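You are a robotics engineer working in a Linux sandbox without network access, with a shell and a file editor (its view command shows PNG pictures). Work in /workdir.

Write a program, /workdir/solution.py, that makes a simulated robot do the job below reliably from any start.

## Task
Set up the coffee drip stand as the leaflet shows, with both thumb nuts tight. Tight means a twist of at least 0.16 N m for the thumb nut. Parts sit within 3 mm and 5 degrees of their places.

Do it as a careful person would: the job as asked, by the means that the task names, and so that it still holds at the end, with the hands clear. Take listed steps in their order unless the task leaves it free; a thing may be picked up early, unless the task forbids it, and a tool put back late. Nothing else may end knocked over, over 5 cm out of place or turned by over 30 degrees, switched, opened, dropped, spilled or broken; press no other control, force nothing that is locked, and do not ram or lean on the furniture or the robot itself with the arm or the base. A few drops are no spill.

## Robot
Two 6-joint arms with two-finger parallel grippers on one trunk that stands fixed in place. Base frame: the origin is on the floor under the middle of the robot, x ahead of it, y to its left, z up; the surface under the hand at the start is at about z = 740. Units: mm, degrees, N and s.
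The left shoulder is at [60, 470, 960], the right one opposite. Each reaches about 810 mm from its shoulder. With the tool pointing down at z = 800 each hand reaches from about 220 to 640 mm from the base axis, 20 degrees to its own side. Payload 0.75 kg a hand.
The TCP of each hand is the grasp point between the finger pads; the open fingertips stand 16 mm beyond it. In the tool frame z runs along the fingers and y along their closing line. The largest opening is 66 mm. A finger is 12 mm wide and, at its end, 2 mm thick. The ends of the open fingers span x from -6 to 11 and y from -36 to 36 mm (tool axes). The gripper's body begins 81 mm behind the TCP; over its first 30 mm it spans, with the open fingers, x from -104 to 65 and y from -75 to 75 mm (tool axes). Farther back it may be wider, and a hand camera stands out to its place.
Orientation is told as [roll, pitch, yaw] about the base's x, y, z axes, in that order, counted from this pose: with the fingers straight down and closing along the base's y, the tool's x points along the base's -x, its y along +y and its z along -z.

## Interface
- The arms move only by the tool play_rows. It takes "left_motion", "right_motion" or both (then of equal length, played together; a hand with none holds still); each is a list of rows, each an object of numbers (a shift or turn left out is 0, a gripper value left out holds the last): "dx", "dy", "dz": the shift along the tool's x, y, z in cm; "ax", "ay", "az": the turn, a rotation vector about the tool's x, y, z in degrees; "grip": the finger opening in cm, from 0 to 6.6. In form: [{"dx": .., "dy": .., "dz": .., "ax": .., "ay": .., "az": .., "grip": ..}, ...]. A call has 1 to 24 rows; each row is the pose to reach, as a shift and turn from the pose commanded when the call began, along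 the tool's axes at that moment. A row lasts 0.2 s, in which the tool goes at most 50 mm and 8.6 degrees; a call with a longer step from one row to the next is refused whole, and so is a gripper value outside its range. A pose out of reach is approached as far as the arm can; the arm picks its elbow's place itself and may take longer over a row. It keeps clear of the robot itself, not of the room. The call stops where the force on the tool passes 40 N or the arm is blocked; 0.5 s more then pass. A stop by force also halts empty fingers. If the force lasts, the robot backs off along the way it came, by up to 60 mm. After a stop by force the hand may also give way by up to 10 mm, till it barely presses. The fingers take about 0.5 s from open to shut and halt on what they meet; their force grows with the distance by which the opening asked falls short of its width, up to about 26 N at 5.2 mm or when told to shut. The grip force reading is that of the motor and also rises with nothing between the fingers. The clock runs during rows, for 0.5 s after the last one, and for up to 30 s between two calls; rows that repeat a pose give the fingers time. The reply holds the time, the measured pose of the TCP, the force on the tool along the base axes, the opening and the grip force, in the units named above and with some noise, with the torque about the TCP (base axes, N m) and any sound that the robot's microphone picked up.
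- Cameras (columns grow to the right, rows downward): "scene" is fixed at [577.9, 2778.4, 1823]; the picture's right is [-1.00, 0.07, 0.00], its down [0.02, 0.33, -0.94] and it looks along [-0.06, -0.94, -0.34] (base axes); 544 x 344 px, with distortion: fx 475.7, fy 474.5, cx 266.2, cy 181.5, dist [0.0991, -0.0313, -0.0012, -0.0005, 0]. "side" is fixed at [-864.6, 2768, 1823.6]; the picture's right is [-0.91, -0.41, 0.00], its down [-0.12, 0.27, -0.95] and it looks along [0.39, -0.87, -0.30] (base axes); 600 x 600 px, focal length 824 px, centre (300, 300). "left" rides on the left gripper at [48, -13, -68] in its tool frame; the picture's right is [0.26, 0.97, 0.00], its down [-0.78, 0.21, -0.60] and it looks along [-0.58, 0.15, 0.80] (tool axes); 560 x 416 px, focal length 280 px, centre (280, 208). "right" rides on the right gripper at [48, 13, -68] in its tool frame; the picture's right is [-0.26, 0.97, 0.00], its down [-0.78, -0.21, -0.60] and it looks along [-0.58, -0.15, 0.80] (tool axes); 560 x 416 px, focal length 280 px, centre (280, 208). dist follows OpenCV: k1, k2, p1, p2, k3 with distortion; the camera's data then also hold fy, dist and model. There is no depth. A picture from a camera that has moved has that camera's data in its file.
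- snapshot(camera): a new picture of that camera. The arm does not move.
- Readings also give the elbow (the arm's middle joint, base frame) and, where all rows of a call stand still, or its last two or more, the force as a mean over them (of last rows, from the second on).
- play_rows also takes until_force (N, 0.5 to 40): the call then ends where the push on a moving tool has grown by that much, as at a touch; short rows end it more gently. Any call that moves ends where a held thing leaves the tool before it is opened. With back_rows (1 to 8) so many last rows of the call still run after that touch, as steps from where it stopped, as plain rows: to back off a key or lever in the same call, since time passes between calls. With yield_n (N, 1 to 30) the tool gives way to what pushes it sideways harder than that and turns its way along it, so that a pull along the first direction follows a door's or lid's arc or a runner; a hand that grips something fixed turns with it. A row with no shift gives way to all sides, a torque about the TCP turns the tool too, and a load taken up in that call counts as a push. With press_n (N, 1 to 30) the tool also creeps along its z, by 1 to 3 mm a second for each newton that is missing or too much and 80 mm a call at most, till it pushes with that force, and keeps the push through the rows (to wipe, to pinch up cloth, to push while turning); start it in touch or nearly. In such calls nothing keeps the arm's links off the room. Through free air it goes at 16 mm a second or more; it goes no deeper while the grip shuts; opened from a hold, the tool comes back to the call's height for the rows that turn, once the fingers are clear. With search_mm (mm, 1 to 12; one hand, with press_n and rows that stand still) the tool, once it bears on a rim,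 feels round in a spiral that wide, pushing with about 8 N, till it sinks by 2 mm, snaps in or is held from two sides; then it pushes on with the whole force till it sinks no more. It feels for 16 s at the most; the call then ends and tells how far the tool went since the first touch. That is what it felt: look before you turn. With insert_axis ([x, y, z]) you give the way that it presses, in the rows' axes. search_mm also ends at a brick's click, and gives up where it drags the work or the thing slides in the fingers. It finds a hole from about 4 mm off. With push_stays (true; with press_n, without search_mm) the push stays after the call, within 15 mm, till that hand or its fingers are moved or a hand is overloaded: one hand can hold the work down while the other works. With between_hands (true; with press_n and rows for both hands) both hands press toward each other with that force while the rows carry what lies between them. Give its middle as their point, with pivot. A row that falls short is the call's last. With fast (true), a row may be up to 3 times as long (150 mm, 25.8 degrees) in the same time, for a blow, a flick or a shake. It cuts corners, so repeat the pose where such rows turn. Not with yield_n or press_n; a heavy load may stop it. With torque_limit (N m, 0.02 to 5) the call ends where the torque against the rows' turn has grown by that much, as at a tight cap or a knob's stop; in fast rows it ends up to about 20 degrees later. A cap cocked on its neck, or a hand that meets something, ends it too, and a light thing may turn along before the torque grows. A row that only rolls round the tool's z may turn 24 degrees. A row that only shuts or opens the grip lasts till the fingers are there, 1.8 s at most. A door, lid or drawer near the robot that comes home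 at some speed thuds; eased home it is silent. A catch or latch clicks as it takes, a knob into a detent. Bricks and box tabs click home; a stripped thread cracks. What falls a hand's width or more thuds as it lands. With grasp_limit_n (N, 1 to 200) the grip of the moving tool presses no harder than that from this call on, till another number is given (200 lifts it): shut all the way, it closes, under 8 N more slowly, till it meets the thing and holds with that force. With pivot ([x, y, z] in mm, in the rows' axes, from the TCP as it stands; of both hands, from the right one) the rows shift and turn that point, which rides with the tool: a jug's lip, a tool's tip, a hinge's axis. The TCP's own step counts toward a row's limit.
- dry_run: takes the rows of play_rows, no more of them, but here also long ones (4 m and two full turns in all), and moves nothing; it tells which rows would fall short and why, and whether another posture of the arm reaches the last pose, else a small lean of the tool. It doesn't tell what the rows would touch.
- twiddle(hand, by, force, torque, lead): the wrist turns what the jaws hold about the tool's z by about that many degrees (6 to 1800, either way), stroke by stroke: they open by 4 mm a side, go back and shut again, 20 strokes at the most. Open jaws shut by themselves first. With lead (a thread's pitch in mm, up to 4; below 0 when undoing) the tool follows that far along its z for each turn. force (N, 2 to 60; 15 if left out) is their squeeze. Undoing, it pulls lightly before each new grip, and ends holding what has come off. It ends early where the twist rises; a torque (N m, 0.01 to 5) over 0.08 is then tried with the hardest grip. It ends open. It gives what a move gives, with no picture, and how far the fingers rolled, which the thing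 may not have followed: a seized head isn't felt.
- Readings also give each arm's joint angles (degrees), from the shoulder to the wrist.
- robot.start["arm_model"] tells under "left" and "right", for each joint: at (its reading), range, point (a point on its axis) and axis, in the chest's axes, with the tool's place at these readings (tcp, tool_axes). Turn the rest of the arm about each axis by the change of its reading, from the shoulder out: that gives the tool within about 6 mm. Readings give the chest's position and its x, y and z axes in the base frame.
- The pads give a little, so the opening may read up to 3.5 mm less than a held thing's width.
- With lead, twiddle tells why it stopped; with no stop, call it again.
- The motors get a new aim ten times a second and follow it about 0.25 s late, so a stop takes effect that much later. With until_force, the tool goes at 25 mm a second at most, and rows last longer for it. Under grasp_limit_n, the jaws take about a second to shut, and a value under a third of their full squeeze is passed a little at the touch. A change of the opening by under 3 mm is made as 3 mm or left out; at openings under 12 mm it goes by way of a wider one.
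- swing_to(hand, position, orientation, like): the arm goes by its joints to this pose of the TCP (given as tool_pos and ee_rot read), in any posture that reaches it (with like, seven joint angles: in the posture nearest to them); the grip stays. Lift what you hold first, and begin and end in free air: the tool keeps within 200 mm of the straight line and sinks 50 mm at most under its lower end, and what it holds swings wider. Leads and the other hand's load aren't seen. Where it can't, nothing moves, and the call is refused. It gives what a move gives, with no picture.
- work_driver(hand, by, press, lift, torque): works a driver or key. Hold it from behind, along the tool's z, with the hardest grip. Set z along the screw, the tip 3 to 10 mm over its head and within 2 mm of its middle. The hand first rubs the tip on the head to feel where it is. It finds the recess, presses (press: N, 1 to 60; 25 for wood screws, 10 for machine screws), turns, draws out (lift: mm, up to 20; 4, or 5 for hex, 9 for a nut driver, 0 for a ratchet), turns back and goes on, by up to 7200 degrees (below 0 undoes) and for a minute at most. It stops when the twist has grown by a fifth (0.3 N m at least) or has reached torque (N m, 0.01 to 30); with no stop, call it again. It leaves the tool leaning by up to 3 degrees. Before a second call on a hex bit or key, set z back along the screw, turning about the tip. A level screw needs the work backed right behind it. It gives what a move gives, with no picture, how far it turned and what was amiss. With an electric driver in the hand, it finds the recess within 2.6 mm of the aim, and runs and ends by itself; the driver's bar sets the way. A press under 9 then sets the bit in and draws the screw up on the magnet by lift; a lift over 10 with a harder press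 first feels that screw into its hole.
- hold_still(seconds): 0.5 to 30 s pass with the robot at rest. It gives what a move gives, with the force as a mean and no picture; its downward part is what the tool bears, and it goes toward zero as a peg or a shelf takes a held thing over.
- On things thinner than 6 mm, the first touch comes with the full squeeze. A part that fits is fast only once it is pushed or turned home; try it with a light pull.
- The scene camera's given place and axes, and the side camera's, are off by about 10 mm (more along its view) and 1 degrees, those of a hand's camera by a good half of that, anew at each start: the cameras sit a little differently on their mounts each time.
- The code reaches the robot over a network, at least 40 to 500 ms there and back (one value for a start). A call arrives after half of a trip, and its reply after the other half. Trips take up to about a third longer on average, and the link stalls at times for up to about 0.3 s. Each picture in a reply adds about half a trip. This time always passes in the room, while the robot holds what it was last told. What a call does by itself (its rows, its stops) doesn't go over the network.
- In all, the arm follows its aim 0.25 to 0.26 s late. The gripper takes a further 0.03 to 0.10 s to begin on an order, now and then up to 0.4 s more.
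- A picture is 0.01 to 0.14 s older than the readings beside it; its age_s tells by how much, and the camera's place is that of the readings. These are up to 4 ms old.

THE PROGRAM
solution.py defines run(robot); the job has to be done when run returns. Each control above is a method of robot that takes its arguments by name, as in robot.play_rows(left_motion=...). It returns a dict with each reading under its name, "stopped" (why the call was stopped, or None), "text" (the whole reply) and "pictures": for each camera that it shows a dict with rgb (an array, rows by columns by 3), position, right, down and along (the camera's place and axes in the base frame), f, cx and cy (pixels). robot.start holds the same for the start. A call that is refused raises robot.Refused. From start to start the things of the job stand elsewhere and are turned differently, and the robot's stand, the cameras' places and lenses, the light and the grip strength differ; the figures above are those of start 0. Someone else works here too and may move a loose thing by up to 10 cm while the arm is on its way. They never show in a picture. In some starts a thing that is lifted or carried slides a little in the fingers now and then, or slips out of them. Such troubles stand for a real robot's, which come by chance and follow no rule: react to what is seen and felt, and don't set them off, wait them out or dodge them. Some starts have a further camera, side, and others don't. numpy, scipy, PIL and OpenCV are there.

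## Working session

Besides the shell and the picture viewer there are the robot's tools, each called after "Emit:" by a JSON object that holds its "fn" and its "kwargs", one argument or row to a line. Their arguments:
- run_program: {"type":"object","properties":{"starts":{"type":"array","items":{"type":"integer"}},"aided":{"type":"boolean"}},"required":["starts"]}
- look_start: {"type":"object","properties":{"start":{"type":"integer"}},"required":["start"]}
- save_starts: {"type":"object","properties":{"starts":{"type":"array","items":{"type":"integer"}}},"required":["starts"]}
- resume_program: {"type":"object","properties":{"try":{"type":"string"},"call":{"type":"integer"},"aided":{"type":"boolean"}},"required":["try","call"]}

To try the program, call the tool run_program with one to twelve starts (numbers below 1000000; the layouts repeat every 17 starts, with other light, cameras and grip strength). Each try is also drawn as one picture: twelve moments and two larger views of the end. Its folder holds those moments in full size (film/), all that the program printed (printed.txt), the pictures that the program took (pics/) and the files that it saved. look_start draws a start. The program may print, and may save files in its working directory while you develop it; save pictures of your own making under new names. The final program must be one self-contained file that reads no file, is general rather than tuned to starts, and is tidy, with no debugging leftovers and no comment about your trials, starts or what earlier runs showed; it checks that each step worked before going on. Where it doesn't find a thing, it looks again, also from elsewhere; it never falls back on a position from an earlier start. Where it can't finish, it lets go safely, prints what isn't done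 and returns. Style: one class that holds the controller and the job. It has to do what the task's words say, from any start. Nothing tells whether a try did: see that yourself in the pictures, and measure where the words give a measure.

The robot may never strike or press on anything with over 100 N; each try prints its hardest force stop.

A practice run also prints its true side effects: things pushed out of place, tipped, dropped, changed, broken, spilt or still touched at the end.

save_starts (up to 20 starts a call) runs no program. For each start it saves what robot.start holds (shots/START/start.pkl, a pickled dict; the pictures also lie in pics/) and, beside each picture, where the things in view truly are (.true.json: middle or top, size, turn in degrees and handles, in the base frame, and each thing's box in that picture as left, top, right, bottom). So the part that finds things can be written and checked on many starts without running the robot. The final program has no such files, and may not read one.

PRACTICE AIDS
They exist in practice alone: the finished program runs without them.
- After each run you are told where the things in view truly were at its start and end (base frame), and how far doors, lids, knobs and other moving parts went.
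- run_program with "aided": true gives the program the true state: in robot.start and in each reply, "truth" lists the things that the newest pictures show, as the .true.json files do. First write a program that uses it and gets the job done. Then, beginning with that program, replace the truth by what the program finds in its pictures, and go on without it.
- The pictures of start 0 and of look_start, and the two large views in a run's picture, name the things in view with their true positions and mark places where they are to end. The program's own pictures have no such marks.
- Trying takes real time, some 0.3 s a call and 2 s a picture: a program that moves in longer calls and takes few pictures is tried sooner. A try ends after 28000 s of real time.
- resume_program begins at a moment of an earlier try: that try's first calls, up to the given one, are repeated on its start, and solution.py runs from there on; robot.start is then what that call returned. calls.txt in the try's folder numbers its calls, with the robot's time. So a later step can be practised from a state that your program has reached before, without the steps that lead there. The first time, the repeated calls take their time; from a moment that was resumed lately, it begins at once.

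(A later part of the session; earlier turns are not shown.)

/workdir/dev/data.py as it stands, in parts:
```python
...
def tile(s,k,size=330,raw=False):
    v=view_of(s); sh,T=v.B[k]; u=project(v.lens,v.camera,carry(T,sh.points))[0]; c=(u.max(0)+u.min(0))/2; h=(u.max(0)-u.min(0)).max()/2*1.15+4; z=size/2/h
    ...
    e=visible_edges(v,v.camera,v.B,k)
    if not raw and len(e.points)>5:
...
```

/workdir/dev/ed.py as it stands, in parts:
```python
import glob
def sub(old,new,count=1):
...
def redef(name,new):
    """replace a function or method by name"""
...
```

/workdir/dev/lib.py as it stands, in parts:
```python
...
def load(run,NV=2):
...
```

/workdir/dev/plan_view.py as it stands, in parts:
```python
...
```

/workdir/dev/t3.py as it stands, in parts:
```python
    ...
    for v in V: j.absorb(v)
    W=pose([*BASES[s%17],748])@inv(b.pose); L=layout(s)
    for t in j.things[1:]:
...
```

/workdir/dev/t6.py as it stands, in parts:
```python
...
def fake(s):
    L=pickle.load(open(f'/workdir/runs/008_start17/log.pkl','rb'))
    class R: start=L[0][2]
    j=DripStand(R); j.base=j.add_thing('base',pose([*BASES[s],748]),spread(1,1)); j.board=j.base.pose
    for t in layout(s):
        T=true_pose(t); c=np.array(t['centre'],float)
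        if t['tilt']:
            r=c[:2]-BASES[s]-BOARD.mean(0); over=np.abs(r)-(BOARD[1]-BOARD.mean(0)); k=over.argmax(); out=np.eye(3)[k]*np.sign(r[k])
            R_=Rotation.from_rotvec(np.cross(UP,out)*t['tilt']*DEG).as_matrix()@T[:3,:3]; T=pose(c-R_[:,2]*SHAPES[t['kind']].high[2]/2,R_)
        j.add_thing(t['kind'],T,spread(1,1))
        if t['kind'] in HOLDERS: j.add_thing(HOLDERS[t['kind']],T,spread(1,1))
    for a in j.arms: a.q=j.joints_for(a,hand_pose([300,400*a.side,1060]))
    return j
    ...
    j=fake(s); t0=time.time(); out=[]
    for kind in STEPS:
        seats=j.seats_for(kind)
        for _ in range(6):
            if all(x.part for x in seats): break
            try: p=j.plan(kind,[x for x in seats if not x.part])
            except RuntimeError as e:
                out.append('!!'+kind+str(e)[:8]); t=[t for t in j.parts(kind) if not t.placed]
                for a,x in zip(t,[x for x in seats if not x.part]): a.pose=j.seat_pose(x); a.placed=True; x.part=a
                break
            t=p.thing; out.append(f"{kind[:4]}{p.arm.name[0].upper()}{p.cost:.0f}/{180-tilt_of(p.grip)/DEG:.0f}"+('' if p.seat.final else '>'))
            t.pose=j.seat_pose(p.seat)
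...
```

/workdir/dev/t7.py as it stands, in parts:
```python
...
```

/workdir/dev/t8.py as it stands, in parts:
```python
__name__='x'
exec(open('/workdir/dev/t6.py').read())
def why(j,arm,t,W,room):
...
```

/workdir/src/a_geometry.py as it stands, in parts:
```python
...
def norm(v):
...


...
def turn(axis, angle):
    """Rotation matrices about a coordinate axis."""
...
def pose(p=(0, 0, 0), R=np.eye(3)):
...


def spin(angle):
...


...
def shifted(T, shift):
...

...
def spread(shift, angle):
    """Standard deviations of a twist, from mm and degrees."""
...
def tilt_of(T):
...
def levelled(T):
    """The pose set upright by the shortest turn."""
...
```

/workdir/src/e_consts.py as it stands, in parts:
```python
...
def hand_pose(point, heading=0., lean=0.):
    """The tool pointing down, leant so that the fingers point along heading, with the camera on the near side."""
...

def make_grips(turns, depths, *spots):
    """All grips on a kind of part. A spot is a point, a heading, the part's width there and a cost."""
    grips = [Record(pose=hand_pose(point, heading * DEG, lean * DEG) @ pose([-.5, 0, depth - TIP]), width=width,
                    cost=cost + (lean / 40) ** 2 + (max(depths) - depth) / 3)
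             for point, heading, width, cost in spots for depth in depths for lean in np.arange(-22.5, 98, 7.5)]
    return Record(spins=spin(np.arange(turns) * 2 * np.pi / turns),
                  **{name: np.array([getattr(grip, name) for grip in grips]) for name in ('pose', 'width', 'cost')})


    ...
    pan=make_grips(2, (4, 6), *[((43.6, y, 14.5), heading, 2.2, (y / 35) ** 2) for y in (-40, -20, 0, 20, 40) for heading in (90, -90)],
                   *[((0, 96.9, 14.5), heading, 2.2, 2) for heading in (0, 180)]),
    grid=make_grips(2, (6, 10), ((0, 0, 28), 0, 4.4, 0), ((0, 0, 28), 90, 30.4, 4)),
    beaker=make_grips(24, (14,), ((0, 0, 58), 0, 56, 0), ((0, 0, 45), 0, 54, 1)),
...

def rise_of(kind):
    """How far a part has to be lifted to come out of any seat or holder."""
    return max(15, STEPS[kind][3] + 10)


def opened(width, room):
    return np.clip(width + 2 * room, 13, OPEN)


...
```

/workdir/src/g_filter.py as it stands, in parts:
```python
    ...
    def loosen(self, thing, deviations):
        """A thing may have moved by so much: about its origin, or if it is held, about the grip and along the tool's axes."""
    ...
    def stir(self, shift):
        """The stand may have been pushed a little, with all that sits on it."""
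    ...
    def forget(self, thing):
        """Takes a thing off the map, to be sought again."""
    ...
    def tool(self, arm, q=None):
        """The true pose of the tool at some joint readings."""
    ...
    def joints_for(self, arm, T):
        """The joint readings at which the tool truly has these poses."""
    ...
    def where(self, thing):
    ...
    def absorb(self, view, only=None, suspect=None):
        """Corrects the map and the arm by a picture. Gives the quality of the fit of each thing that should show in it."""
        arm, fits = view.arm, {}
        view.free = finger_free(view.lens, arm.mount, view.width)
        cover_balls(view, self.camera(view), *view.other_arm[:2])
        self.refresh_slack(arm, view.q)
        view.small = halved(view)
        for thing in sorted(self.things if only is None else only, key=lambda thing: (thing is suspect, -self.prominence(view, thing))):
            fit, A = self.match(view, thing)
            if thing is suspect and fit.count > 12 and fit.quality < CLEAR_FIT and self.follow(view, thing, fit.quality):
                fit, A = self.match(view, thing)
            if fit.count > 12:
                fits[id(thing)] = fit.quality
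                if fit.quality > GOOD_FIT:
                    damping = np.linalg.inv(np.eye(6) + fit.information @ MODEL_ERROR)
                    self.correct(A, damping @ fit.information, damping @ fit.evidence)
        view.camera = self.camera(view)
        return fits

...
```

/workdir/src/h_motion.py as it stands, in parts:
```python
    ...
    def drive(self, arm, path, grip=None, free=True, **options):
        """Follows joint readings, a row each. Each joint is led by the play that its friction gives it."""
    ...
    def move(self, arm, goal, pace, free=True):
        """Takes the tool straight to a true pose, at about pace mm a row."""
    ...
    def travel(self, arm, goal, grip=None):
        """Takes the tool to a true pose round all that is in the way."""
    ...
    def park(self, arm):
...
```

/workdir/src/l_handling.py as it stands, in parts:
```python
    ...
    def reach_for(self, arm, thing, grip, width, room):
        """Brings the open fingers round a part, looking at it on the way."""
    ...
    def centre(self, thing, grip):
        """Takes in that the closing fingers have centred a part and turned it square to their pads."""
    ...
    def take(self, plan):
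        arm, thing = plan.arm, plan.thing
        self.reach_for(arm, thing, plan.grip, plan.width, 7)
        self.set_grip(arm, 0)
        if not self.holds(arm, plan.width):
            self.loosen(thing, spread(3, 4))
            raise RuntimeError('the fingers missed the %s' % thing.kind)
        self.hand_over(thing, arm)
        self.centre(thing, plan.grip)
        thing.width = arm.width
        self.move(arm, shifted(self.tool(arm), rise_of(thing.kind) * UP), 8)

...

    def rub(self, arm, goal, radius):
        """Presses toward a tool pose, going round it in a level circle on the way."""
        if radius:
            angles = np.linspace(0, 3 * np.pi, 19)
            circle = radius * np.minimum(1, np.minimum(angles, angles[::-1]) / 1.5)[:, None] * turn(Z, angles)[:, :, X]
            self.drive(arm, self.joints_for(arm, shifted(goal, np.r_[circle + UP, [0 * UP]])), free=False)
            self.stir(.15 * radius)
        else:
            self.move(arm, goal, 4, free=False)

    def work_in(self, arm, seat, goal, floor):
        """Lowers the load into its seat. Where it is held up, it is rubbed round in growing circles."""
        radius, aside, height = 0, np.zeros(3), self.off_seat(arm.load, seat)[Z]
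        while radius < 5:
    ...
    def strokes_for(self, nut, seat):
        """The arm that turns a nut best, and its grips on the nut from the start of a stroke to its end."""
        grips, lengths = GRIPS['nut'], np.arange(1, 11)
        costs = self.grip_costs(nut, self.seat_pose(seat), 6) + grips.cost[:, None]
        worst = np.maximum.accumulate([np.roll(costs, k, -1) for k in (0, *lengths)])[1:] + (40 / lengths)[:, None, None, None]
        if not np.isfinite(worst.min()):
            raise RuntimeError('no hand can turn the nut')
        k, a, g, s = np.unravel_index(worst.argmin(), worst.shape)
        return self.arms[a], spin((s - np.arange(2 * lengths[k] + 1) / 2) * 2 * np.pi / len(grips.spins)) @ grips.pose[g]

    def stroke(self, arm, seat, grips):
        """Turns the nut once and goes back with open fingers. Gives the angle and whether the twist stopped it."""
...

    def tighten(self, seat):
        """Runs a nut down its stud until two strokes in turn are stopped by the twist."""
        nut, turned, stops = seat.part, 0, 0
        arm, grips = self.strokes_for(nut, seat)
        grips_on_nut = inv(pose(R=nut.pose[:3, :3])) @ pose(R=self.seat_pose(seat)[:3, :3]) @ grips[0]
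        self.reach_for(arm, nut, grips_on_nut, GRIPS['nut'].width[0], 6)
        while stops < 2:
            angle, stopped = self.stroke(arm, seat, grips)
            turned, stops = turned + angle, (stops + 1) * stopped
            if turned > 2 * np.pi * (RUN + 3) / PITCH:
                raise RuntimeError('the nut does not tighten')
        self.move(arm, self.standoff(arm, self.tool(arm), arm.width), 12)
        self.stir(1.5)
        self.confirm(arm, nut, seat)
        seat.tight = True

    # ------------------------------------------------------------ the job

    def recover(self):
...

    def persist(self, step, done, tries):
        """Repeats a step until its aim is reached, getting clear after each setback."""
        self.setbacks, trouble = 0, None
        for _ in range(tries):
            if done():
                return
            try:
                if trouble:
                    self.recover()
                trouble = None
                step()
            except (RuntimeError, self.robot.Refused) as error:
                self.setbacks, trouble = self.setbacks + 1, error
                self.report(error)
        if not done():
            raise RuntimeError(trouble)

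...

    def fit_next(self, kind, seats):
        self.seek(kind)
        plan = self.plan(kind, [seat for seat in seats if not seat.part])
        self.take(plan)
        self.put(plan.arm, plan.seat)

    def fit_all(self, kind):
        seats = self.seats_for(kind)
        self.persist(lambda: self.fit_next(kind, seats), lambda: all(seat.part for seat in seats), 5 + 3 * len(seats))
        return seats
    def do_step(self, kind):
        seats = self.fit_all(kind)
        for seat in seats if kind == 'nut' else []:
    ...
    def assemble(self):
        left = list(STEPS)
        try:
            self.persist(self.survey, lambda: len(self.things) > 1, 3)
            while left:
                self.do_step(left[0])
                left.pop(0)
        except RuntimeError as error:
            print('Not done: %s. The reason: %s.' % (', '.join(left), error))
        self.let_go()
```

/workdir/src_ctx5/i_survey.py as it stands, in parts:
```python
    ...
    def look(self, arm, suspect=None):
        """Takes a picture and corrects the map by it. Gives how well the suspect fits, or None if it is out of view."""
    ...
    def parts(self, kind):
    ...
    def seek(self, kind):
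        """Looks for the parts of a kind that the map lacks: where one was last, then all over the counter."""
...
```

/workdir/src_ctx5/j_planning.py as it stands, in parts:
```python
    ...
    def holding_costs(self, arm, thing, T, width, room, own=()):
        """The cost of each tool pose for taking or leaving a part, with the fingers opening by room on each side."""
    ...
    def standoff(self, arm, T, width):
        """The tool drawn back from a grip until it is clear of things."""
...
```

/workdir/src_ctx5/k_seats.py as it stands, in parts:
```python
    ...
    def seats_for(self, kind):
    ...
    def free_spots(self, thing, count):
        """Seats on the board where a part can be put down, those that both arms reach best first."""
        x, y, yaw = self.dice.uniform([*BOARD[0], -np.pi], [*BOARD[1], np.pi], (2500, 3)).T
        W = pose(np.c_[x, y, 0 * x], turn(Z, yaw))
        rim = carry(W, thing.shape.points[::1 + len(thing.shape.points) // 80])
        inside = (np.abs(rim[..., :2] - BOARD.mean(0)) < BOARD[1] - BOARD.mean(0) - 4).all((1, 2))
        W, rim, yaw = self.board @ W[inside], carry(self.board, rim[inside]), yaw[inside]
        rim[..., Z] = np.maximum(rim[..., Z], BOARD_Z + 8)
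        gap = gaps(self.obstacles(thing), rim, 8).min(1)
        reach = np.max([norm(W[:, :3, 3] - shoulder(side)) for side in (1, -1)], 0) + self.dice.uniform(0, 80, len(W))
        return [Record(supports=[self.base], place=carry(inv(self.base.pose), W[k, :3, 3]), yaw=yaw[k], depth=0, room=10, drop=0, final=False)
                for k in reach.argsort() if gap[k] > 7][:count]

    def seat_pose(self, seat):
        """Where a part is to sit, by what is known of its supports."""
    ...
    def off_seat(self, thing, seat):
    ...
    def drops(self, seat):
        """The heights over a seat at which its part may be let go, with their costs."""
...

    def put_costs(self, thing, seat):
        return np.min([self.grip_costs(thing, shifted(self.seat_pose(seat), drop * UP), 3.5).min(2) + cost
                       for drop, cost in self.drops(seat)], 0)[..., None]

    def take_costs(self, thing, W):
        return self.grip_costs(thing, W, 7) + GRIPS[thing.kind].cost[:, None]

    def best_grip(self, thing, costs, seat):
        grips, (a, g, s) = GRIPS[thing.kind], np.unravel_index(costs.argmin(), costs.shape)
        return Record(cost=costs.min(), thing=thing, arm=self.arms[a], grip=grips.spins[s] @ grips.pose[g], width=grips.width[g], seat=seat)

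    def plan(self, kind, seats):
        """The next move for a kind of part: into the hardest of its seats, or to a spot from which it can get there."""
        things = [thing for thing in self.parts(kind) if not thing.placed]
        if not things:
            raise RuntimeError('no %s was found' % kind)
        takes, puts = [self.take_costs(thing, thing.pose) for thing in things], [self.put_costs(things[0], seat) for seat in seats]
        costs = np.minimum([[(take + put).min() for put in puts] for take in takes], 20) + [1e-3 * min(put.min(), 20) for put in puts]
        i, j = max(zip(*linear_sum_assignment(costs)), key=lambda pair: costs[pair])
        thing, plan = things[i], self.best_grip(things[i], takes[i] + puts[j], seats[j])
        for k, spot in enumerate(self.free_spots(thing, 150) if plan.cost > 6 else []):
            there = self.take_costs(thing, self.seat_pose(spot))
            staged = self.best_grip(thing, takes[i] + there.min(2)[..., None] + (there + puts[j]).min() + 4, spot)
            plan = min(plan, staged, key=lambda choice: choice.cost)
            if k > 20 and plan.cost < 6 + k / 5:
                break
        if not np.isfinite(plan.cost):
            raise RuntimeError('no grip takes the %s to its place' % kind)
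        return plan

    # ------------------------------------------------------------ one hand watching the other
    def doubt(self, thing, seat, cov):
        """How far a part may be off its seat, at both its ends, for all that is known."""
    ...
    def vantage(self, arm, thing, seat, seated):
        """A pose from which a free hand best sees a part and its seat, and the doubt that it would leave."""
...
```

```bash
cd /workdir && cat > /tmp/e2.py <<'EOF'
exec(open('/workdir/dev/ed.py').read())
redef('confirm','''
    def sits(self, thing, seat):
        """Whether the map has a part in its seat. A narrow seat sets the place by itself; in a wide one it has to be met."""
        off, allowed = self.off_seat(thing, seat), (2.2 if seat.room > 2.5 else 3) + .2 * self.setbacks
        return norm(off[:2]) < allowed and abs(off[Z]) < 2.4 + .2 * self.setbacks and tilt_of(thing.pose) < 4 * DEG

    def confirm(self, arm, thing, seat):
        """Checks by sight that a part sits in its seat, from new places while there is doubt."""
        quality = max(self.look(eye, thing) or 0 for eye in (arm, self.other(arm)))
        for eye, enough in ((arm, CLEAR_FIT), (self.other(arm), .5), (arm, GOOD_FIT)):
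            if quality > enough and self.sits(thing, seat):
                break
            self.loosen(thing, spread(1, 1))
            self.park(self.other(eye))
            T, _ = self.vantage(eye, thing, seat, self.tool(self.other(eye)))
            if T is not None:
                self.travel(eye, T, OPEN)
                quality = max(quality, self.look(eye, thing) or 0)
        if quality < .25:
            self.forget(thing)
            raise RuntimeError('the %s is not in its seat' % thing.kind)
        if not self.sits(thing, seat):
            raise RuntimeError('the %s sits askew' % thing.kind)
        thing.placed, seat.part = True, thing
        rest = shifted(levelled(thing.pose), -self.off_seat(thing, seat))
        self.pin(thing, rest, spread([seat.room, seat.room, .6], [.6, .6, 1e3]), seat.supports[0])
''')
sub("if thing is suspect and fit.count > 12 and fit.quality < CLEAR_FIT and self.follow","if thing is suspect and not thing.placed and fit.count > 12 and fit.quality < CLEAR_FIT and self.follow")
redef('tighten','''
    def tighten(self, seat):
        """Runs a nut down its stud until the twist stops a stroke, and stops the next one before it has got far."""
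        nut, turned, stops, angle = seat.part, 0, 0, 0
        arm, grips = self.strokes_for(nut, seat)
        grips_on_nut = inv(pose(R=nut.pose[:3, :3])) @ pose(R=self.seat_pose(seat)[:3, :3]) @ grips[0]
        self.reach_for(arm, nut, grips_on_nut, GRIPS['nut'].width[0], 6)
        while stops < (2 if angle < 20 * DEG else 5):
            angle, stopped = self.stroke(arm, seat, grips)
            turned, stops = turned + angle, (stops + 1) * stopped
            if turned > 2 * np.pi * (RUN + 3) / PITCH:
                raise RuntimeError('the nut does not tighten')
        self.move(arm, self.standoff(arm, self.tool(arm), arm.width), 12)
        self.stir(1.5)
        self.loosen(nut, spread([.2, .2, 2], 0))
        self.confirm(arm, nut, seat)
        seat.tight = True
''')
redef('rub','''
    def rub(self, arm, goal, radius):
        """Presses toward a tool pose, going round it in a level circle on the way. A long load is also wagged."""
        if radius:
            angles = np.linspace(0, 4 * np.pi, 25)
            reach = radius * np.minimum(1, np.minimum(angles, angles[::-1]) / 1.5)
            middle = pose(self.where(arm.load)[:3, 3])
            wag = middle @ spin(reach * np.sin(1.5 * angles) * (arm.load.shape.radius > 90) / 140) @ inv(middle)
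            self.drive(arm, self.joints_for(arm, np.r_[shifted(wag @ goal, reach[:, None] * turn(Z, angles)[..., X] + UP), [goal]]), free=False)
            self.stir(.15 * radius)
        else:
            self.move(arm, goal, 4, free=False)
''')
sub("""        inside = (np.abs(rim[..., :2] - BOARD.mean(0)) < BOARD[1] - BOARD.mean(0) - 4).all((1, 2))
""","""        inside = (np.abs(rim[..., :2] - BOARD.mean(0)) < BOARD[1] - BOARD.mean(0) - 4).all((1, 2)) & ~behind_stand(W)
""")
sub("""def opened(width, room):""","""def behind_stand(T):
    \"\"\"Whether a pose, told from the base, is out of reach once the stand is up.\"\"\"
    return (T[..., X, 3] > 50) & (np.abs(T[..., Y, 3]) < 175)


def opened(width, room):""")
sub("""    def plan(self, kind, seats):""","""    def loose_parts(self):
        return [thing for thing in self.things if thing.kind in STEPS and not thing.placed]

    def plan_aside(self, thing, beyond=None):
        \"\"\"A move that takes a part to a free spot, well away from another part if one is named.\"\"\"
        spots = [spot for spot in self.free_spots(thing, 200) if not beyond or norm(self.off_seat(beyond, spot)) > 120 + thing.shape.radius]
        take = self.take_costs(thing, thing.pose)
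        return min((self.best_grip(thing, take + self.put_costs(thing, spot), spot) for spot in spots[:25]),
                   key=lambda plan: plan.cost, default=Record(cost=np.inf))

    def plan_room(self, thing):
        \"\"\"A move that takes away the neighbour which most hinders the taking of a part.\"\"\"
        plans = [Record(cost=np.inf)]
        for other in self.loose_parts():
            if other is not thing and other.kind not in HOLDERS and norm(other.pose[:3, 3] - thing.pose[:3, 3]) < 250:
                stays, other.pose = other.pose, shifted(other.pose, -1000 * UP)
                freed, other.pose = self.take_costs(thing, thing.pose).min(), stays
                if freed < min(self.take_costs(thing, thing.pose).min() - 3, 20):
                    plans.append(self.plan_aside(other, thing))
                    plans[-1].cost += freed + 6
        return min(plans, key=lambda plan: plan.cost)

    def plan(self, kind, seats):""")
sub("""        if not np.isfinite(plan.cost):
            raise RuntimeError('no grip takes the %s to its place' % kind)
        return plan
""","""        if takes[i].min() > 10:
            plan = min(plan, self.plan_room(thing), key=lambda choice: choice.cost)
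        return plan
""")
sub("""        arm, thing = plan.arm, plan.thing
        self.reach_for(arm, thing, plan.grip, plan.width, 7)""","""        arm, thing = plan.arm, plan.thing
        self.reach_for(arm, thing, plan.grip, plan.width, 7)""")
redef('fit_next','''
    def carry_out(self, plan):
        if not np.isfinite(plan.cost):
            raise RuntimeError('no grip takes the part to its place')
        self.take(plan)
        self.put(plan.arm, plan.seat)

    def shut_in(self):
        return [thing for thing in self.loose_parts() if thing.shape.radius < 90 and behind_stand(inv(self.board) @ thing.pose)]

    def fit_next(self, kind, seats):
        self.seek(kind)
        self.carry_out(self.plan(kind, [seat for seat in seats if not seat.part]))
''')
sub("""        return seats
    def do_step""","""        return seats

    def do_step""")
sub("""            while left:
                self.do_step""","""            self.persist(lambda: self.carry_out(self.plan_aside(self.shut_in()[0])), lambda: not self.shut_in(), 6, needed=False)
            while left:
                self.do_step""")
sub("def persist(self, step, done, tries):","def persist(self, step, done, tries, needed=True):")
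sub("""        if not done():
            raise RuntimeError(trouble)""","""        if needed and not done():
            raise RuntimeError(trouble)""")
sub("5 + 3 * len(seats))","7 + 4 * len(seats))")
EOF
python3 /tmp/e2.py && python3 - <<'EOF'
s=open('/workdir/dev/t6.py').read()
s=s.replace("    for a in j.arms: a.q=","    rng=np.random.default_rng(s)\n    for a in j.arms: a.errors[:6]=rng.standard_normal(6)*[1,.4,.4,2.5,2.5,2.5]*DEG*(s>16)\n    for a in j.arms: a.q=")
s=s.replace("BASES[s]","BASES[s%17]")
s=s.replace("    for kind in STEPS:\n","    for t in j.shut_in():\n        p=j.plan_aside(t); out.append(f'aside {t.kind} {p.cost:.0f}')\n        if np.isfinite(p.cost): t.pose=j.seat_pose(p.seat)\n    for kind in STEPS:\n")
s=s.replace("            try: p=j.plan(kind,[x for x in seats if not x.part])\n","            try:\n                p=j.plan(kind,[x for x in seats if not x.part])\n                if not np.isfinite(p.cost): raise RuntimeError('')\n")
s=s.replace('f"{kind[:4]}{p.arm','f"{t.kind[:4]}{p.arm')
open('/workdir/dev/t6.py','w').write(s)
EOF
(OMP_NUM_THREADS=1 python3 dev/t6.py 17 18 19 20 21 22 23 24 25 > /tmp/o1 2>&1 &  OMP_NUM_THREADS=1 python3 dev/t6.py 26 27 28 29 30 31 32 33 > /tmp/o2 2>&1; wait); cat /tmp/o1 /tmp/o2
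```

```text
17 9s panL0/0 gridR0/22 beakL0/22 beakL0/0 postL3/52 postL0/0 bridR1/22 nutL3/45 nutL0/8 [l150/0] [r150/0] cupR1/38 cupR0/15 discR4/38 discR0/15 lidL0/15 lidR0/15 brusR1/30
18 27s aside nut 1 panL1/22 !!grid beakL1/38 beakL0/22 postL4/8> postR0/22 postL0/15 bridL6/38 nutL0/22 nutR0/22 [l120/30] [r120/38] cupR2/52 cupR1/30 discR6/0> discR3/30 discL2/30 lidL5/22 lidR2/30 brusR6/60
19 9s panL11/0> panL5/22 gridR1/30 beakL3/52 beakL1/30 postL5/8> postR1/38 postL0/22 bridR2/38 nutR3/45 nutL1/22 [l105/30] [r120/22] cupR1/45 cupR0/22 discR4/45 discR4/30 lidL2/38 lidR2/22 brusR3/38
20 9s panL1/15 gridR1/22 beakL0/22 beakL0/8 postL3/52 postL0/0 bridL0/22 nutL3/45 nutL0/8 [l150/0] [r150/0] cupR1/38 cupR0/15 discR4/38 discR0/15 lidL0/22 lidR0/15 brusR1/30
21 19s panL9/22> panL3/30 gridR0/8 beakR2/45 beakL1/30 postL4/0> postL0/22 postR0/15 bridR0/15 nutL12/68> nutL0/22 nutR0/15 [r150/0] [l120/38] cupR1/30 cupR0/8 discR2/30 discR0/8 lidL2/38 lidR0/8 brusR0/15
22 9s panL1/22 gridR4/22 beakL1/45 beakL0/22 postL4/8> postL0/8 postR0/8 bridR1/22 nutR2/38 nutL0/22 [l135/30] [r150/8] cupR1/30 cupR0/15 discR4/30 discR0/15 lidL2/30 lidR0/15 brusR1/30
23 18s !!pan !!grid beakL6/0> beakR2/45 beakL1/45 postL6/22> postR1/38 postL1/38 !!bridge nutL4/0> nutL1/30 nutR0/22 [r120/38] [l90/45] cupR2/52 cupR1/38 discR6/52 discR5/38 lidL3/45 lidR2/38 brusR6/60
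24 10s panL2/15 gridR0/22 beakL1/45 beakL0/22 postL4/8> postR0/15 postL0/8 bridR1/30 nutR2/38 nutL0/15 [l135/30] [r150/8] cupR1/30 cupR0/15 discR4/30 discR0/15 lidL2/30 lidR0/15 brusR1/30
25 16s panL1/22 gridR0/22 beakL2/45 beakL1/15 postL4/8> postR0/8 postL0/8 bridR1/22 nutL4/0> nutL0/15 nutR0/8 [l135/30] [r150/8] cupR1/30 cupR0/15 discR4/38 discR0/15 lidL2/30 lidR0/15 brusR1/30
26 16s panL7/22> panL1/22 gridR0/22 beakL1/45 beakL0/22 postL4/8> postL0/8 postR0/0 bridR1/30 nutL4/8> nutL0/15 nutR0/8 [l135/30] [r150/8] cupR1/30 cupR0/15 discR4/30 discR0/15 lidL2/30 lidR0/15 brusR1/30
27 9s panL2/15 gridR0/22 beakL2/45 beakL0/22 postL4/8> postR0/15 postL0/8 bridR1/30 nutL2/38 nutR1/30 [l135/30] [r150/8] cupR1/30 cupR0/15 discR4/30 discR0/15 lidL2/30 lidR0/15 brusR1/30
28 17s aside nut 1 panL9/8> panR2/38 gridR4/8 beakL1/45 beakR1/38 postL4/0> postL1/38 postR0/8 bridR0/8 nutL1/30 nutR0/22 [r150/0] [r90/38] cupR0/15 cupR0/15 discR0/15 discR0/15 lidL3/45 lidR0/8 brusR0/8
29 21s aside nut 11 panL2/30 gridR6/52 beakL1/38 beakL0/22 postL6/8> postR2/38 postL0/15 bridL5/38 nutL1/30 nutR1/30 [l120/30] [r120/38] cupR5/52 cupR1/30 discL4/45 discR3/30 lidR2/30 lidL1/30 brusR6/60
30 10s panL1/22 gridR0/22 beakL2/45 beakL0/22 postL4/8> postR0/8 postL0/8 bridR1/30 nutR2/38 nutL0/15 [l135/30] [r150/8] cupR1/30 cupR0/15 discR3/38 discR0/15 lidL2/30 lidR0/15 brusR1/30
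31 9s panL1/22 gridR1/15 beakL2/45 beakL0/22 postL4/8> postR0/15 postL0/8 bridR1/30 nutR2/38 nutL0/15 [l135/30] [r150/8] cupR1/30 cupR0/15 discR3/38 discR0/15 lidL2/30 lidR0/15 brusR1/30
32 9s panL5/45 gridR0/22 beakL2/45 beakL0/22 postL4/8> postR0/15 postL0/8 bridR1/30 nutR3/45 nutL0/15 [l135/30] [r150/8] cupR1/30 cupR0/15 discR3/30 discR0/15 lidL2/30 lidR0/15 brusR1/30
33 17s panL3/15 gridR20/52 beakL1/38 beakL0/22 postL5/15> postR0/22 postL0/15 bridL5/38 nutL6/60 nutL0/15 [l120/30] [r120/38] cupR2/52 cupR1/30 discR3/38 !!discno disc  lidR2/38 lidL2/30 brusR7/60
```

```bash
cd /workdir && python3 dev/plan_view.py 1 6 12 16 && python3 dev/t7.py && python3 dev/t8.py
```

```text
1 grid [ 638.  -275.   748.2] yaw 0 tilt 0 take [ inf 0.14] put [array([0.  , 2.65])]
6 grid [ 746.07 -361.    744.22] yaw -35 tilt 3 take [inf inf] put [array([ inf, 0.58])]
6 pan [682.  255.  748.2] yaw 0 tilt 0 take [7.59  inf] put [array([0.65, 0.  ])]
6 bridge [468.  -35.  756.1] yaw 0 tilt 0 take [0.56 0.04] put [array([2.5 , 0.03])]
11 nut [361.   112.   747.55] yaw -43 tilt 0 take [0.   0.32] put [array([inf,  0.]), array([0., 0.])]
11 nut [605.   -87.   747.55] yaw -97 tilt 0 take [inf inf] put [array([inf,  0.]), array([0., 0.])]
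12 nut [368.62 309.   747.11] yaw 121 tilt 49 take [1.03  inf] put [array([1.23, 0.  ]), array([ 0., inf])]
12 nut [650.    95.   747.55] yaw 164 tilt 0 take [inf inf] put [array([1.23, 0.  ]), array([ 0., inf])]
12 grid [ 674.07 -334.    744.22] yaw 60 tilt 3 take [ inf 0.61] put [array([0.  , 2.65])]
16 grid [ 685.07 -359.    744.22] yaw 0 tilt 3 take [ inf 0.32] put [array([0.  , 2.65])]
1 grid put
  right reachable 2 of 136
   lean 52 head 0 strain 2.8 q [ 55.  69.  38. -55.  53.  83.] hit base ball [ -4. -23. -37.  18.] gap 10.3 leaf 0
   lean 60 head 0 strain 2.6 q [ 57.  69.  43. -68.  51.  95.] hit base ball [ -4. -23. -37.  18.] gap 10.3 leaf 0
6 grid take
  right reachable 0 of 136
6 pan take
  left reachable 72 of 816
   lean 30 head -90 strain 2.5 q [ 13.  68.  35.  31.  72. -86.] hit base ball [ -4. -23. -37.  18.] gap 10.3 leaf 0
   lean 30 head -90 strain 2.7 q [ 13.  69.  35.  31.  72. -86.] hit base ball [ -4. -23. -37.  18.] gap 10.3 leaf 0
   lean 22 head -90 strain 2.2 q [ 13.  68.  34.  23.  74. -82.] hit post ball [ 48. -13. -86.  22.] gap 9.5 leaf 0
6 bridge put
  left reachable 4 of 612
   lean 68 head -90 strain 2.5 q [ 23.  67.  30.  69.  66. -88.] hit bridge ball [  8. -11. -22.   7.] gap 7.4 leaf 0
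   lean 75 head -90 strain 3.6 q [ 22.  68.  34.  79.  66. -96.] hit bridge ball [  8. -11. -22.   7.] gap 7.4 leaf 0
   lean 75 head -90 strain 4.3 q [ 22.  68.  33.  78.  66. -96.] hit bridge ball [  1. -23. -37.  18.] gap 9.6 leaf 0
```

View /workdir/v/a.png

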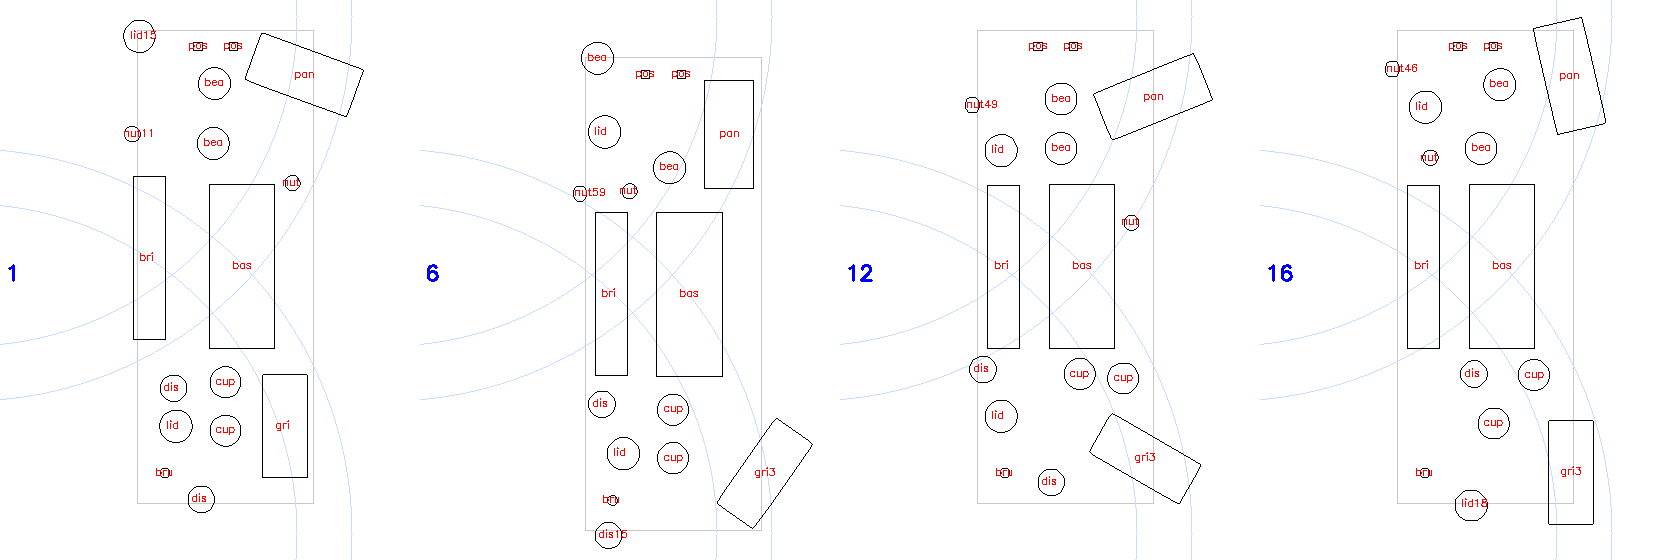

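```bash
cd /workdir && cat > /tmp/e3.py <<'EOF'
exec(open('/workdir/dev/ed.py').read())
redef('make_grips','''
def make_grips(turns, depths, *spots, skews=(0,)):
    """All grips on a kind of part. A spot is a point, a heading, the part's width there and a cost.

    The fingers may also close askew on a part that is hard to reach; it then turns into the square grip."""
    grips = [Record(pose=hand_pose(point, (heading + skew) * DEG, lean * DEG) @ pose([-.5, 0, depth - TIP]), width=width,
                    cost=cost + (lean / 40) ** 2 + (max(depths) - depth) / 3 + abs(skew) / 4)
             for skew in skews for point, heading, width, cost in spots for depth in depths for lean in np.arange(-22.5, 98, 7.5)]
    table = Record(**{name: np.array([getattr(grip, name) for grip in grips]) for name in ('pose', 'width', 'cost')})
    table.spins, table.square = spin(np.arange(turns) * 2 * np.pi / turns), len(grips) // len(skews)
    return table
''')
sub("""                   *[((0, 96.9, 14.5), heading, 2.2, 2) for heading in (0, 180)]),
    grid=make_grips(2, (6, 10), ((0, 0, 28), 0, 4.4, 0), ((0, 0, 28), 90, 30.4, 4)),""",
"""                   *[((0, 96.9, 14.5), heading, 2.2, 2) for heading in (0, 180)], skews=(0, -15, 15)),
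    grid=make_grips(2, (6, 10), *[((-x, 0, 28 + x / 6), 0, 4.4, x / 8) for x in (0, 7, 13)], ((0, 0, 28), 90, 30.4, 4), skews=(0, -15, 15)),""")
redef('grip_costs','''
    def grip_costs(self, thing, W, room, count=None):
        """The cost for each arm of each grip, in each turn of the part's symmetry, with the part at W."""
        grips = GRIPS[thing.kind]
        T, width = W @ grips.spins @ grips.pose[:count, None], grips.width[:count, None]
        return np.array([self.holding_costs(arm, thing, T, width, room, [(thing.shape, W)]) for arm in self.arms])
''')
redef('put_costs','''
    def put_costs(self, thing, seat):
        grips = GRIPS[thing.kind]
        costs = np.min([self.grip_costs(thing, shifted(self.seat_pose(seat), drop * UP), 3.5, grips.square).min(2) + cost
                        for drop, cost in self.drops(seat)], 0)
        return np.tile(costs, len(grips.cost) // grips.square)[..., None]
''')
redef('best_grip','''
    def best_grip(self, thing, costs, seat):
        grips, (a, g, s) = GRIPS[thing.kind], np.unravel_index(costs.argmin(), costs.shape)
        grip, held = grips.spins[s] @ grips.pose[[g, g % grips.square]]
        return Record(cost=costs.min(), thing=thing, arm=self.arms[a], grip=grip, held=held, width=grips.width[g], seat=seat)
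''')
sub("""            there = self.take_costs(thing, self.seat_pose(spot))
            staged = self.best_grip(thing, takes[i] + there.min(2)[..., None] + (there + puts[j]).min() + 4, spot)
""","""            there = self.take_costs(thing, self.seat_pose(spot), GRIPS[kind].square)
            staged = self.best_grip(thing, takes[i] + for_all_skews(kind, there) + (there + puts[j][:, :there.shape[1]]).min() + 4, spot)
""")
redef('take_costs','''
    def take_costs(self, thing, W, count=None):
        return self.grip_costs(thing, W, 7, count) + GRIPS[thing.kind].cost[:count, None]
''')
redef('put_costs','''
    def put_costs(self, thing, seat):
        costs = [self.grip_costs(thing, shifted(self.seat_pose(seat), drop * UP), 3.5, GRIPS[thing.kind].square) + cost
                 for drop, cost in self.drops(seat)]
        return for_all_skews(thing.kind, np.min(costs, 0))
''')
sub("""def rise_of(kind):""","""def for_all_skews(kind, costs):
    \"\"\"Spreads the costs of leaving a part, in its best turn, from the square grips to all grips.\"\"\"
    return np.tile(costs.min(2), len(GRIPS[kind].cost) // GRIPS[kind].square)[..., None]


def rise_of(kind):""")
sub("        self.centre(thing, plan.grip)\n","        thing.pose = inv(plan.held) @ plan.grip @ thing.pose\n        self.centre(thing, plan.held)\n")
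EOF
python3 /tmp/e3.py && sed -i "s|{180-tilt_of(p.grip)/DEG:.0f}\"+|{180-tilt_of(p.grip)/DEG:.0f}\"+('~' if norm(delta(p.grip,p.held))>.01 else '')+|" dev/t6.py && (OMP_NUM_THREADS=1 python3 dev/t6.py 6 23 40 57 18 35 19 > /tmp/o1 2>&1 &  OMP_NUM_THREADS=1 python3 dev/t6.py 12 29 46 16 33 50 21 28 > /tmp/o2 2>&1; wait); cat /tmp/o1 /tmp/o2
```

```text
6 19s !!pan gridR8/45~ beakL6/0> beakR2/45 beakL1/45 postL6/22> postL1/38 postR1/38 !!bridge nutL4/0> nutL1/30 nutR0/22 [r120/38] [l90/45] cupR2/52 cupR1/38 discR6/52 discR5/38 lidL3/45 lidR2/38 brusR6/60
23 19s !!pan gridR8/45~ beakL6/0> beakR2/45 beakL1/45 postL6/22> postR1/38 postL1/38 !!bridge nutL4/0> nutL1/30 nutR0/22 [r120/38] [l90/45] cupR2/52 cupR1/38 discR6/52 discR5/38 lidL3/45 lidR2/38 brusR6/60
40 19s !!pan gridR7/45~ beakL6/0> beakR2/45 beakL1/45 postL6/22> postR1/30 postL1/38 !!bridge nutL4/0> nutL1/30 nutR0/22 [r120/38] [l90/45] cupR2/52 cupR1/38 discR6/52 discR5/38 lidL3/45 lidR2/38 brusR6/60
57 19s !!pan gridR8/45~ beakL6/0> beakR2/45 beakL1/45 postL6/22> postL1/38 postR1/38 !!bridge nutL4/0> nutL1/30 nutR0/22 [r120/38] [l90/45] cupR2/52 cupR1/38 discR6/52 discR5/38 lidL3/45 lidR2/38 brusR6/60
18 30s aside nut 1 panL1/22 gridR16/8> gridR11/45~ beakL1/38 beakL0/22 postL4/8> postR0/22 postL0/15 bridL6/38 nutL0/22 nutR0/22 [l120/30] [r120/38] cupR2/52 cupR1/30 discR6/0> discR3/30 discL2/30 lidL5/22 lidR2/30 brusR6/60
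35 30s aside nut 1 panL1/22 gridR16/8> gridR11/45~ beakL1/38 beakL0/22 postL4/8> postR0/22 postL0/15 bridL5/38 nutL1/22 nutR0/22 [l120/30] [r120/38] cupR2/52 cupR1/30 discR6/0> discR3/30 discL2/30 lidL3/30 lidR2/30 brusR6/60
19 9s panL11/0> panL5/22 gridR1/30 beakL3/52 beakL1/30 postL5/8> postR1/38 postL0/22 bridR2/38 nutR3/45 nutL1/22 [l105/30] [r120/22] cupR1/45 cupR0/22 discR4/45 discR4/30 lidL2/38 lidR2/22 brusR3/38
12 22s aside nut 11 panL2/30 gridR5/52 beakL1/38 beakL0/22 postL6/8> postR2/38 postL0/15 bridL5/38 nutL1/30 nutR1/30 [l120/30] [r120/38] cupR5/52 cupR1/30 discL4/45 discR3/30 lidR2/30 lidL1/30 brusR6/60
29 21s aside nut 11 panL2/30 gridR5/52 beakL1/38 beakL0/22 postL6/8> postR2/38 postL0/15 bridL5/38 nutL1/30 nutR1/30 [l120/30] [r120/38] cupR5/52 cupR1/30 discL4/45 discR3/30 lidR2/30 lidL1/30 brusR6/60
46 22s aside nut 6 panL2/30 gridR5/52 beakL1/38 beakL0/22 postL6/8> postR2/38 postL0/15 bridL5/38 nutL1/30 nutR1/30 [l120/30] [r120/38] cupR5/52 cupR1/30 discL4/45 discR3/30 lidR2/30 lidL1/30 brusR6/60
16 22s panL3/15 gridR8/45 beakL1/38 beakL0/22 postL5/15> postR0/22 postL0/15 bridL5/38 nutL6/60 nutL0/15 [l120/30] [r120/38] cupR2/52 cupR1/30 discR3/30 !!discno disc  lidR2/38 lidL2/30 brusR6/60
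33 17s panL3/15 gridR7/45 beakL1/38 beakL0/22 postL5/15> postR0/22 postL0/15 bridL5/38 nutL6/60 nutL0/15 [l120/30] [r120/38] cupR2/52 cupR1/30 discR3/38 !!discno disc  lidR2/38 lidL2/30 brusR7/60
50 22s panL3/15 gridR7/45 beakL1/38 beakL0/22 postL5/15> postR0/22 postL0/15 bridL5/38 nutL7/68 nutL0/15 [l120/30] [r120/38] cupR2/52 cupR1/30 discR3/30 !!discno disc  lidR2/38 lidL2/30 brusR6/60
21 19s panL9/22> panL3/30 gridR0/8 beakR2/45 beakL1/30 postL4/0> postL0/22 postR0/15 bridR0/15 nutL12/68> nutL0/22 nutR0/15 [r150/0] [l120/38] cupR1/30 cupR0/8 discR2/30 discR0/8 lidL2/38 lidR0/8 brusR0/15
28 17s aside nut 1 panL8/45~ gridR4/22~ beakL1/45 beakR1/38 postL4/0> postL1/38 postR0/8 bridR0/8 nutL1/30 nutR0/22 [r150/0] [r90/38] cupR0/15 cupR0/15 discR0/15 discR0/15 lidL3/45 lidR0/8 brusR0/8
```

```bash
cd /workdir && cat > dev/t9.py <<'EOF'
__name__='x'
exec(open('/workdir/dev/t6.py').read())
np.set_printoptions(precision=1)
def upto(s,kind):
    j=fake(s)
    for k in STEPS:
        seats=j.seats_for(k)
        if k==kind: break
        for t,x in zip(j.parts(k),seats): t.pose=j.seat_pose(x); t.placed=True
    return j,seats
def table(j,t,seat):
    G=GRIPS[t.kind]; tk=j.take_costs(t,t.pose).min(2); pt=j.put_costs(t,seat)[...,0]
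    for a in(0,1):
        rows={}
        for g in range(len(G.cost)):
            if np.isfinite(tk[a,g]) or (np.isfinite(pt[a,g]) and g<G.square):
                T=G.pose[g]; rows.setdefault((g//17),[]).append(f"{-22.5+7.5*(g%17):.0f}:{tk[a,g]:.0f}/{pt[a,g]:.0f}".replace('inf','-'))
        for k,r in rows.items():
            if any('-/' not in x for x in r) and (VERB or any('/-' not in x for x in r)): print(' ',j.arms[a].name,(G.pose[k*17+3]@[0,0,12,1])[:3],np.round(np.arctan2(-G.pose[k*17+3][0,1],G.pose[k*17+3][1,1])/DEG),*r)
VERB=0
for arg in sys.argv[1:]:
    s,kind=arg.split(':'); j,seats=upto(int(s),kind)
    for t in j.parts(kind): print(s,kind,t.pose[:3,3]); table(j,t,seats[0])
EOF
python3 dev/t9.py 6:pan 6:bridge 1:bridge 1:grid | cut -c1-230
```

```text
6 pan [682.  255.  748.2]
6 bridge [468.  -35.  756.1]
  left [  0.  -79.5   4. ] 90.0 0:15/- 8:13/- 15:12/- 22:12/- 30:17/- 68:-/3 75:-/4
  right [  0.  -79.5   4. ] 90.0 0:14/- 8:13/- 15:12/- 22:12/- 30:17/- 45:-/2 52:-/0 60:-/0 68:-/1 75:-/2 82:-/4 90:-/7
  right [  0.  -59.5   4. ] 90.0 -22:6/- -8:5/- 0:5/- 8:5/- 15:5/- 22:6/- 30:6/- 38:6/- 45:8/- 52:-/7 75:-/8 82:-/9
  right [  0.  -59.5   0. ] 90.0 -22:11/- -15:11/- -8:4/- 0:4/- 8:4/- 15:4/- 22:4/- 30:5/- 38:5/- 45:8/- 75:-/10
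1 bridge [392.   31.  756.1]
  left [  0.  -79.5   4. ] 90.0 -22:9/- -15:9/- -8:8/- 0:8/- 8:8/- 15:9/- 22:9/- 30:9/0 38:10/0 45:13/0 52:16/0 60:26/0 68:-/1 75:-/3 82:-/5 90:-/8 98:-/11
  left [  0.  -79.5   0. ] 90.0 -22:7/- -15:7/- -8:7/- 0:7/- 8:7/- 15:7/- 22:7/- 30:8/0 38:8/0 45:11/0 52:15/0 60:27/0 68:-/1 75:-/3 82:-/6 90:-/8 98:-/13
  left [  0.  -59.5   4. ] 90.0 -22:6/- -15:6/- -8:6/- 0:11/- 8:14/- 30:-/1 38:-/0 45:-/1 52:-/6 75:-/10 82:-/11
  left [  0.  -59.5   0. ] 90.0 -22:5/- -15:5/- -8:5/- 30:-/1 38:-/0 45:-/2 75:-/11
  left [  0.  -39.5   4. ] 90.0 -22:4/- -15:3/- -8:3/- 0:3/- 8:3/- 15:3/- 22:3/- 30:4/- 38:4/1 45:8/6
  left [  0.  -39.5   0. ] 90.0 -22:2/- -15:2/- -8:2/- 0:2/- 8:2/- 15:2/- 22:2/- 30:2/- 38:3/2 45:9/-
  left [  0.  -19.5   4. ] 90.0 -22:2/- -15:2/- -8:2/- 0:2/- 8:2/- 15:2/- 22:2/- 30:2/- 38:3/- 45:7/7
  left [  0.  -19.5   0. ] 90.0 -22:1/- -15:1/- -8:0/- 0:0/- 8:0/- 15:1/- 22:1/- 30:1/- 38:1/- 45:7/8
  left [0.  0.5 4. ] 90.0 -22:2/- -15:2/- -8:1/- 0:1/- 8:1/- 15:1/- 22:2/- 30:2/- 38:2/- 45:6/3
  left [0.  0.5 0. ] 90.0 -22:1/- -15:1/- -8:0/- 0:0/- 8:0/- 15:0/- 22:0/- 30:1/- 38:1/- 45:6/5
  right [  0.  -79.5   4. ] 90.0 -15:9/- -8:10/- 0:14/- 8:15/- 15:11/- 22:9/- 30:10/- 38:10/0 45:13/0 52:18/0 60:27/0 68:-/1 75:-/3 82:-/6 90:-/8 98:-/12
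  right [  0.  -79.5   0. ] 90.0 8:14/- 15:10/- 22:10/- 30:11/- 38:11/0 45:13/0 52:17/0 60:28/0 68:-/1 75:-/3 82:-/6 90:-/8 98:-/14
  right [  0.  -59.5   4. ] 90.0 -8:5/- 0:5/- 8:5/- 15:5/- 22:6/- 30:6/- 38:6/1 45:9/1 52:19/6 75:-/10 82:-/11
  right [  0.  -59.5   0. ] 90.0 -8:4/- 0:4/- 8:4/- 15:4/- 22:4/- 30:5/- 38:5/1 45:9/2 75:-/11
  right [  0.  -39.5   4. ] 90.0 -22:4/- -15:5/- -8:5/- 0:3/- 8:3/- 15:3/- 22:3/- 30:4/- 38:4/- 45:7/7
1 grid [ 638.  -275.   748.2]
  right [ 0.5  0.  26. ] -0.0 -22:3/- -15:3/- -8:3/- 8:1/- 15:1/- 22:2/- 30:3/- 52:-/3 60:-/3
  right [-6.5  0.  27.2] -0.0 -22:4/- -15:4/- -8:4/- 8:2/- 15:2/- 22:3/- 30:4/- 52:-/1 60:-/2 68:-/5
  right [-6.5  0.  23.2] -0.0 -22:3/- -15:3/- -8:3/- 8:1/- 15:1/- 22:1/- 30:4/- 52:-/2 60:-/2
  right [-12.5   0.   28.2] -0.0 -22:5/- -15:5/- -8:6/- 0:6/- 8:3/- 15:3/- 22:3/- 30:4/- 38:12/- 45:-/2 52:-/1 60:-/1 68:-/4
  right [-12.5   0.   24.2] -0.0 -22:3/- -15:3/- -8:5/- 0:4/- 8:2/- 15:2/- 22:2/- 30:4/- 45:-/3 52:-/1 60:-/2 68:-/5
```

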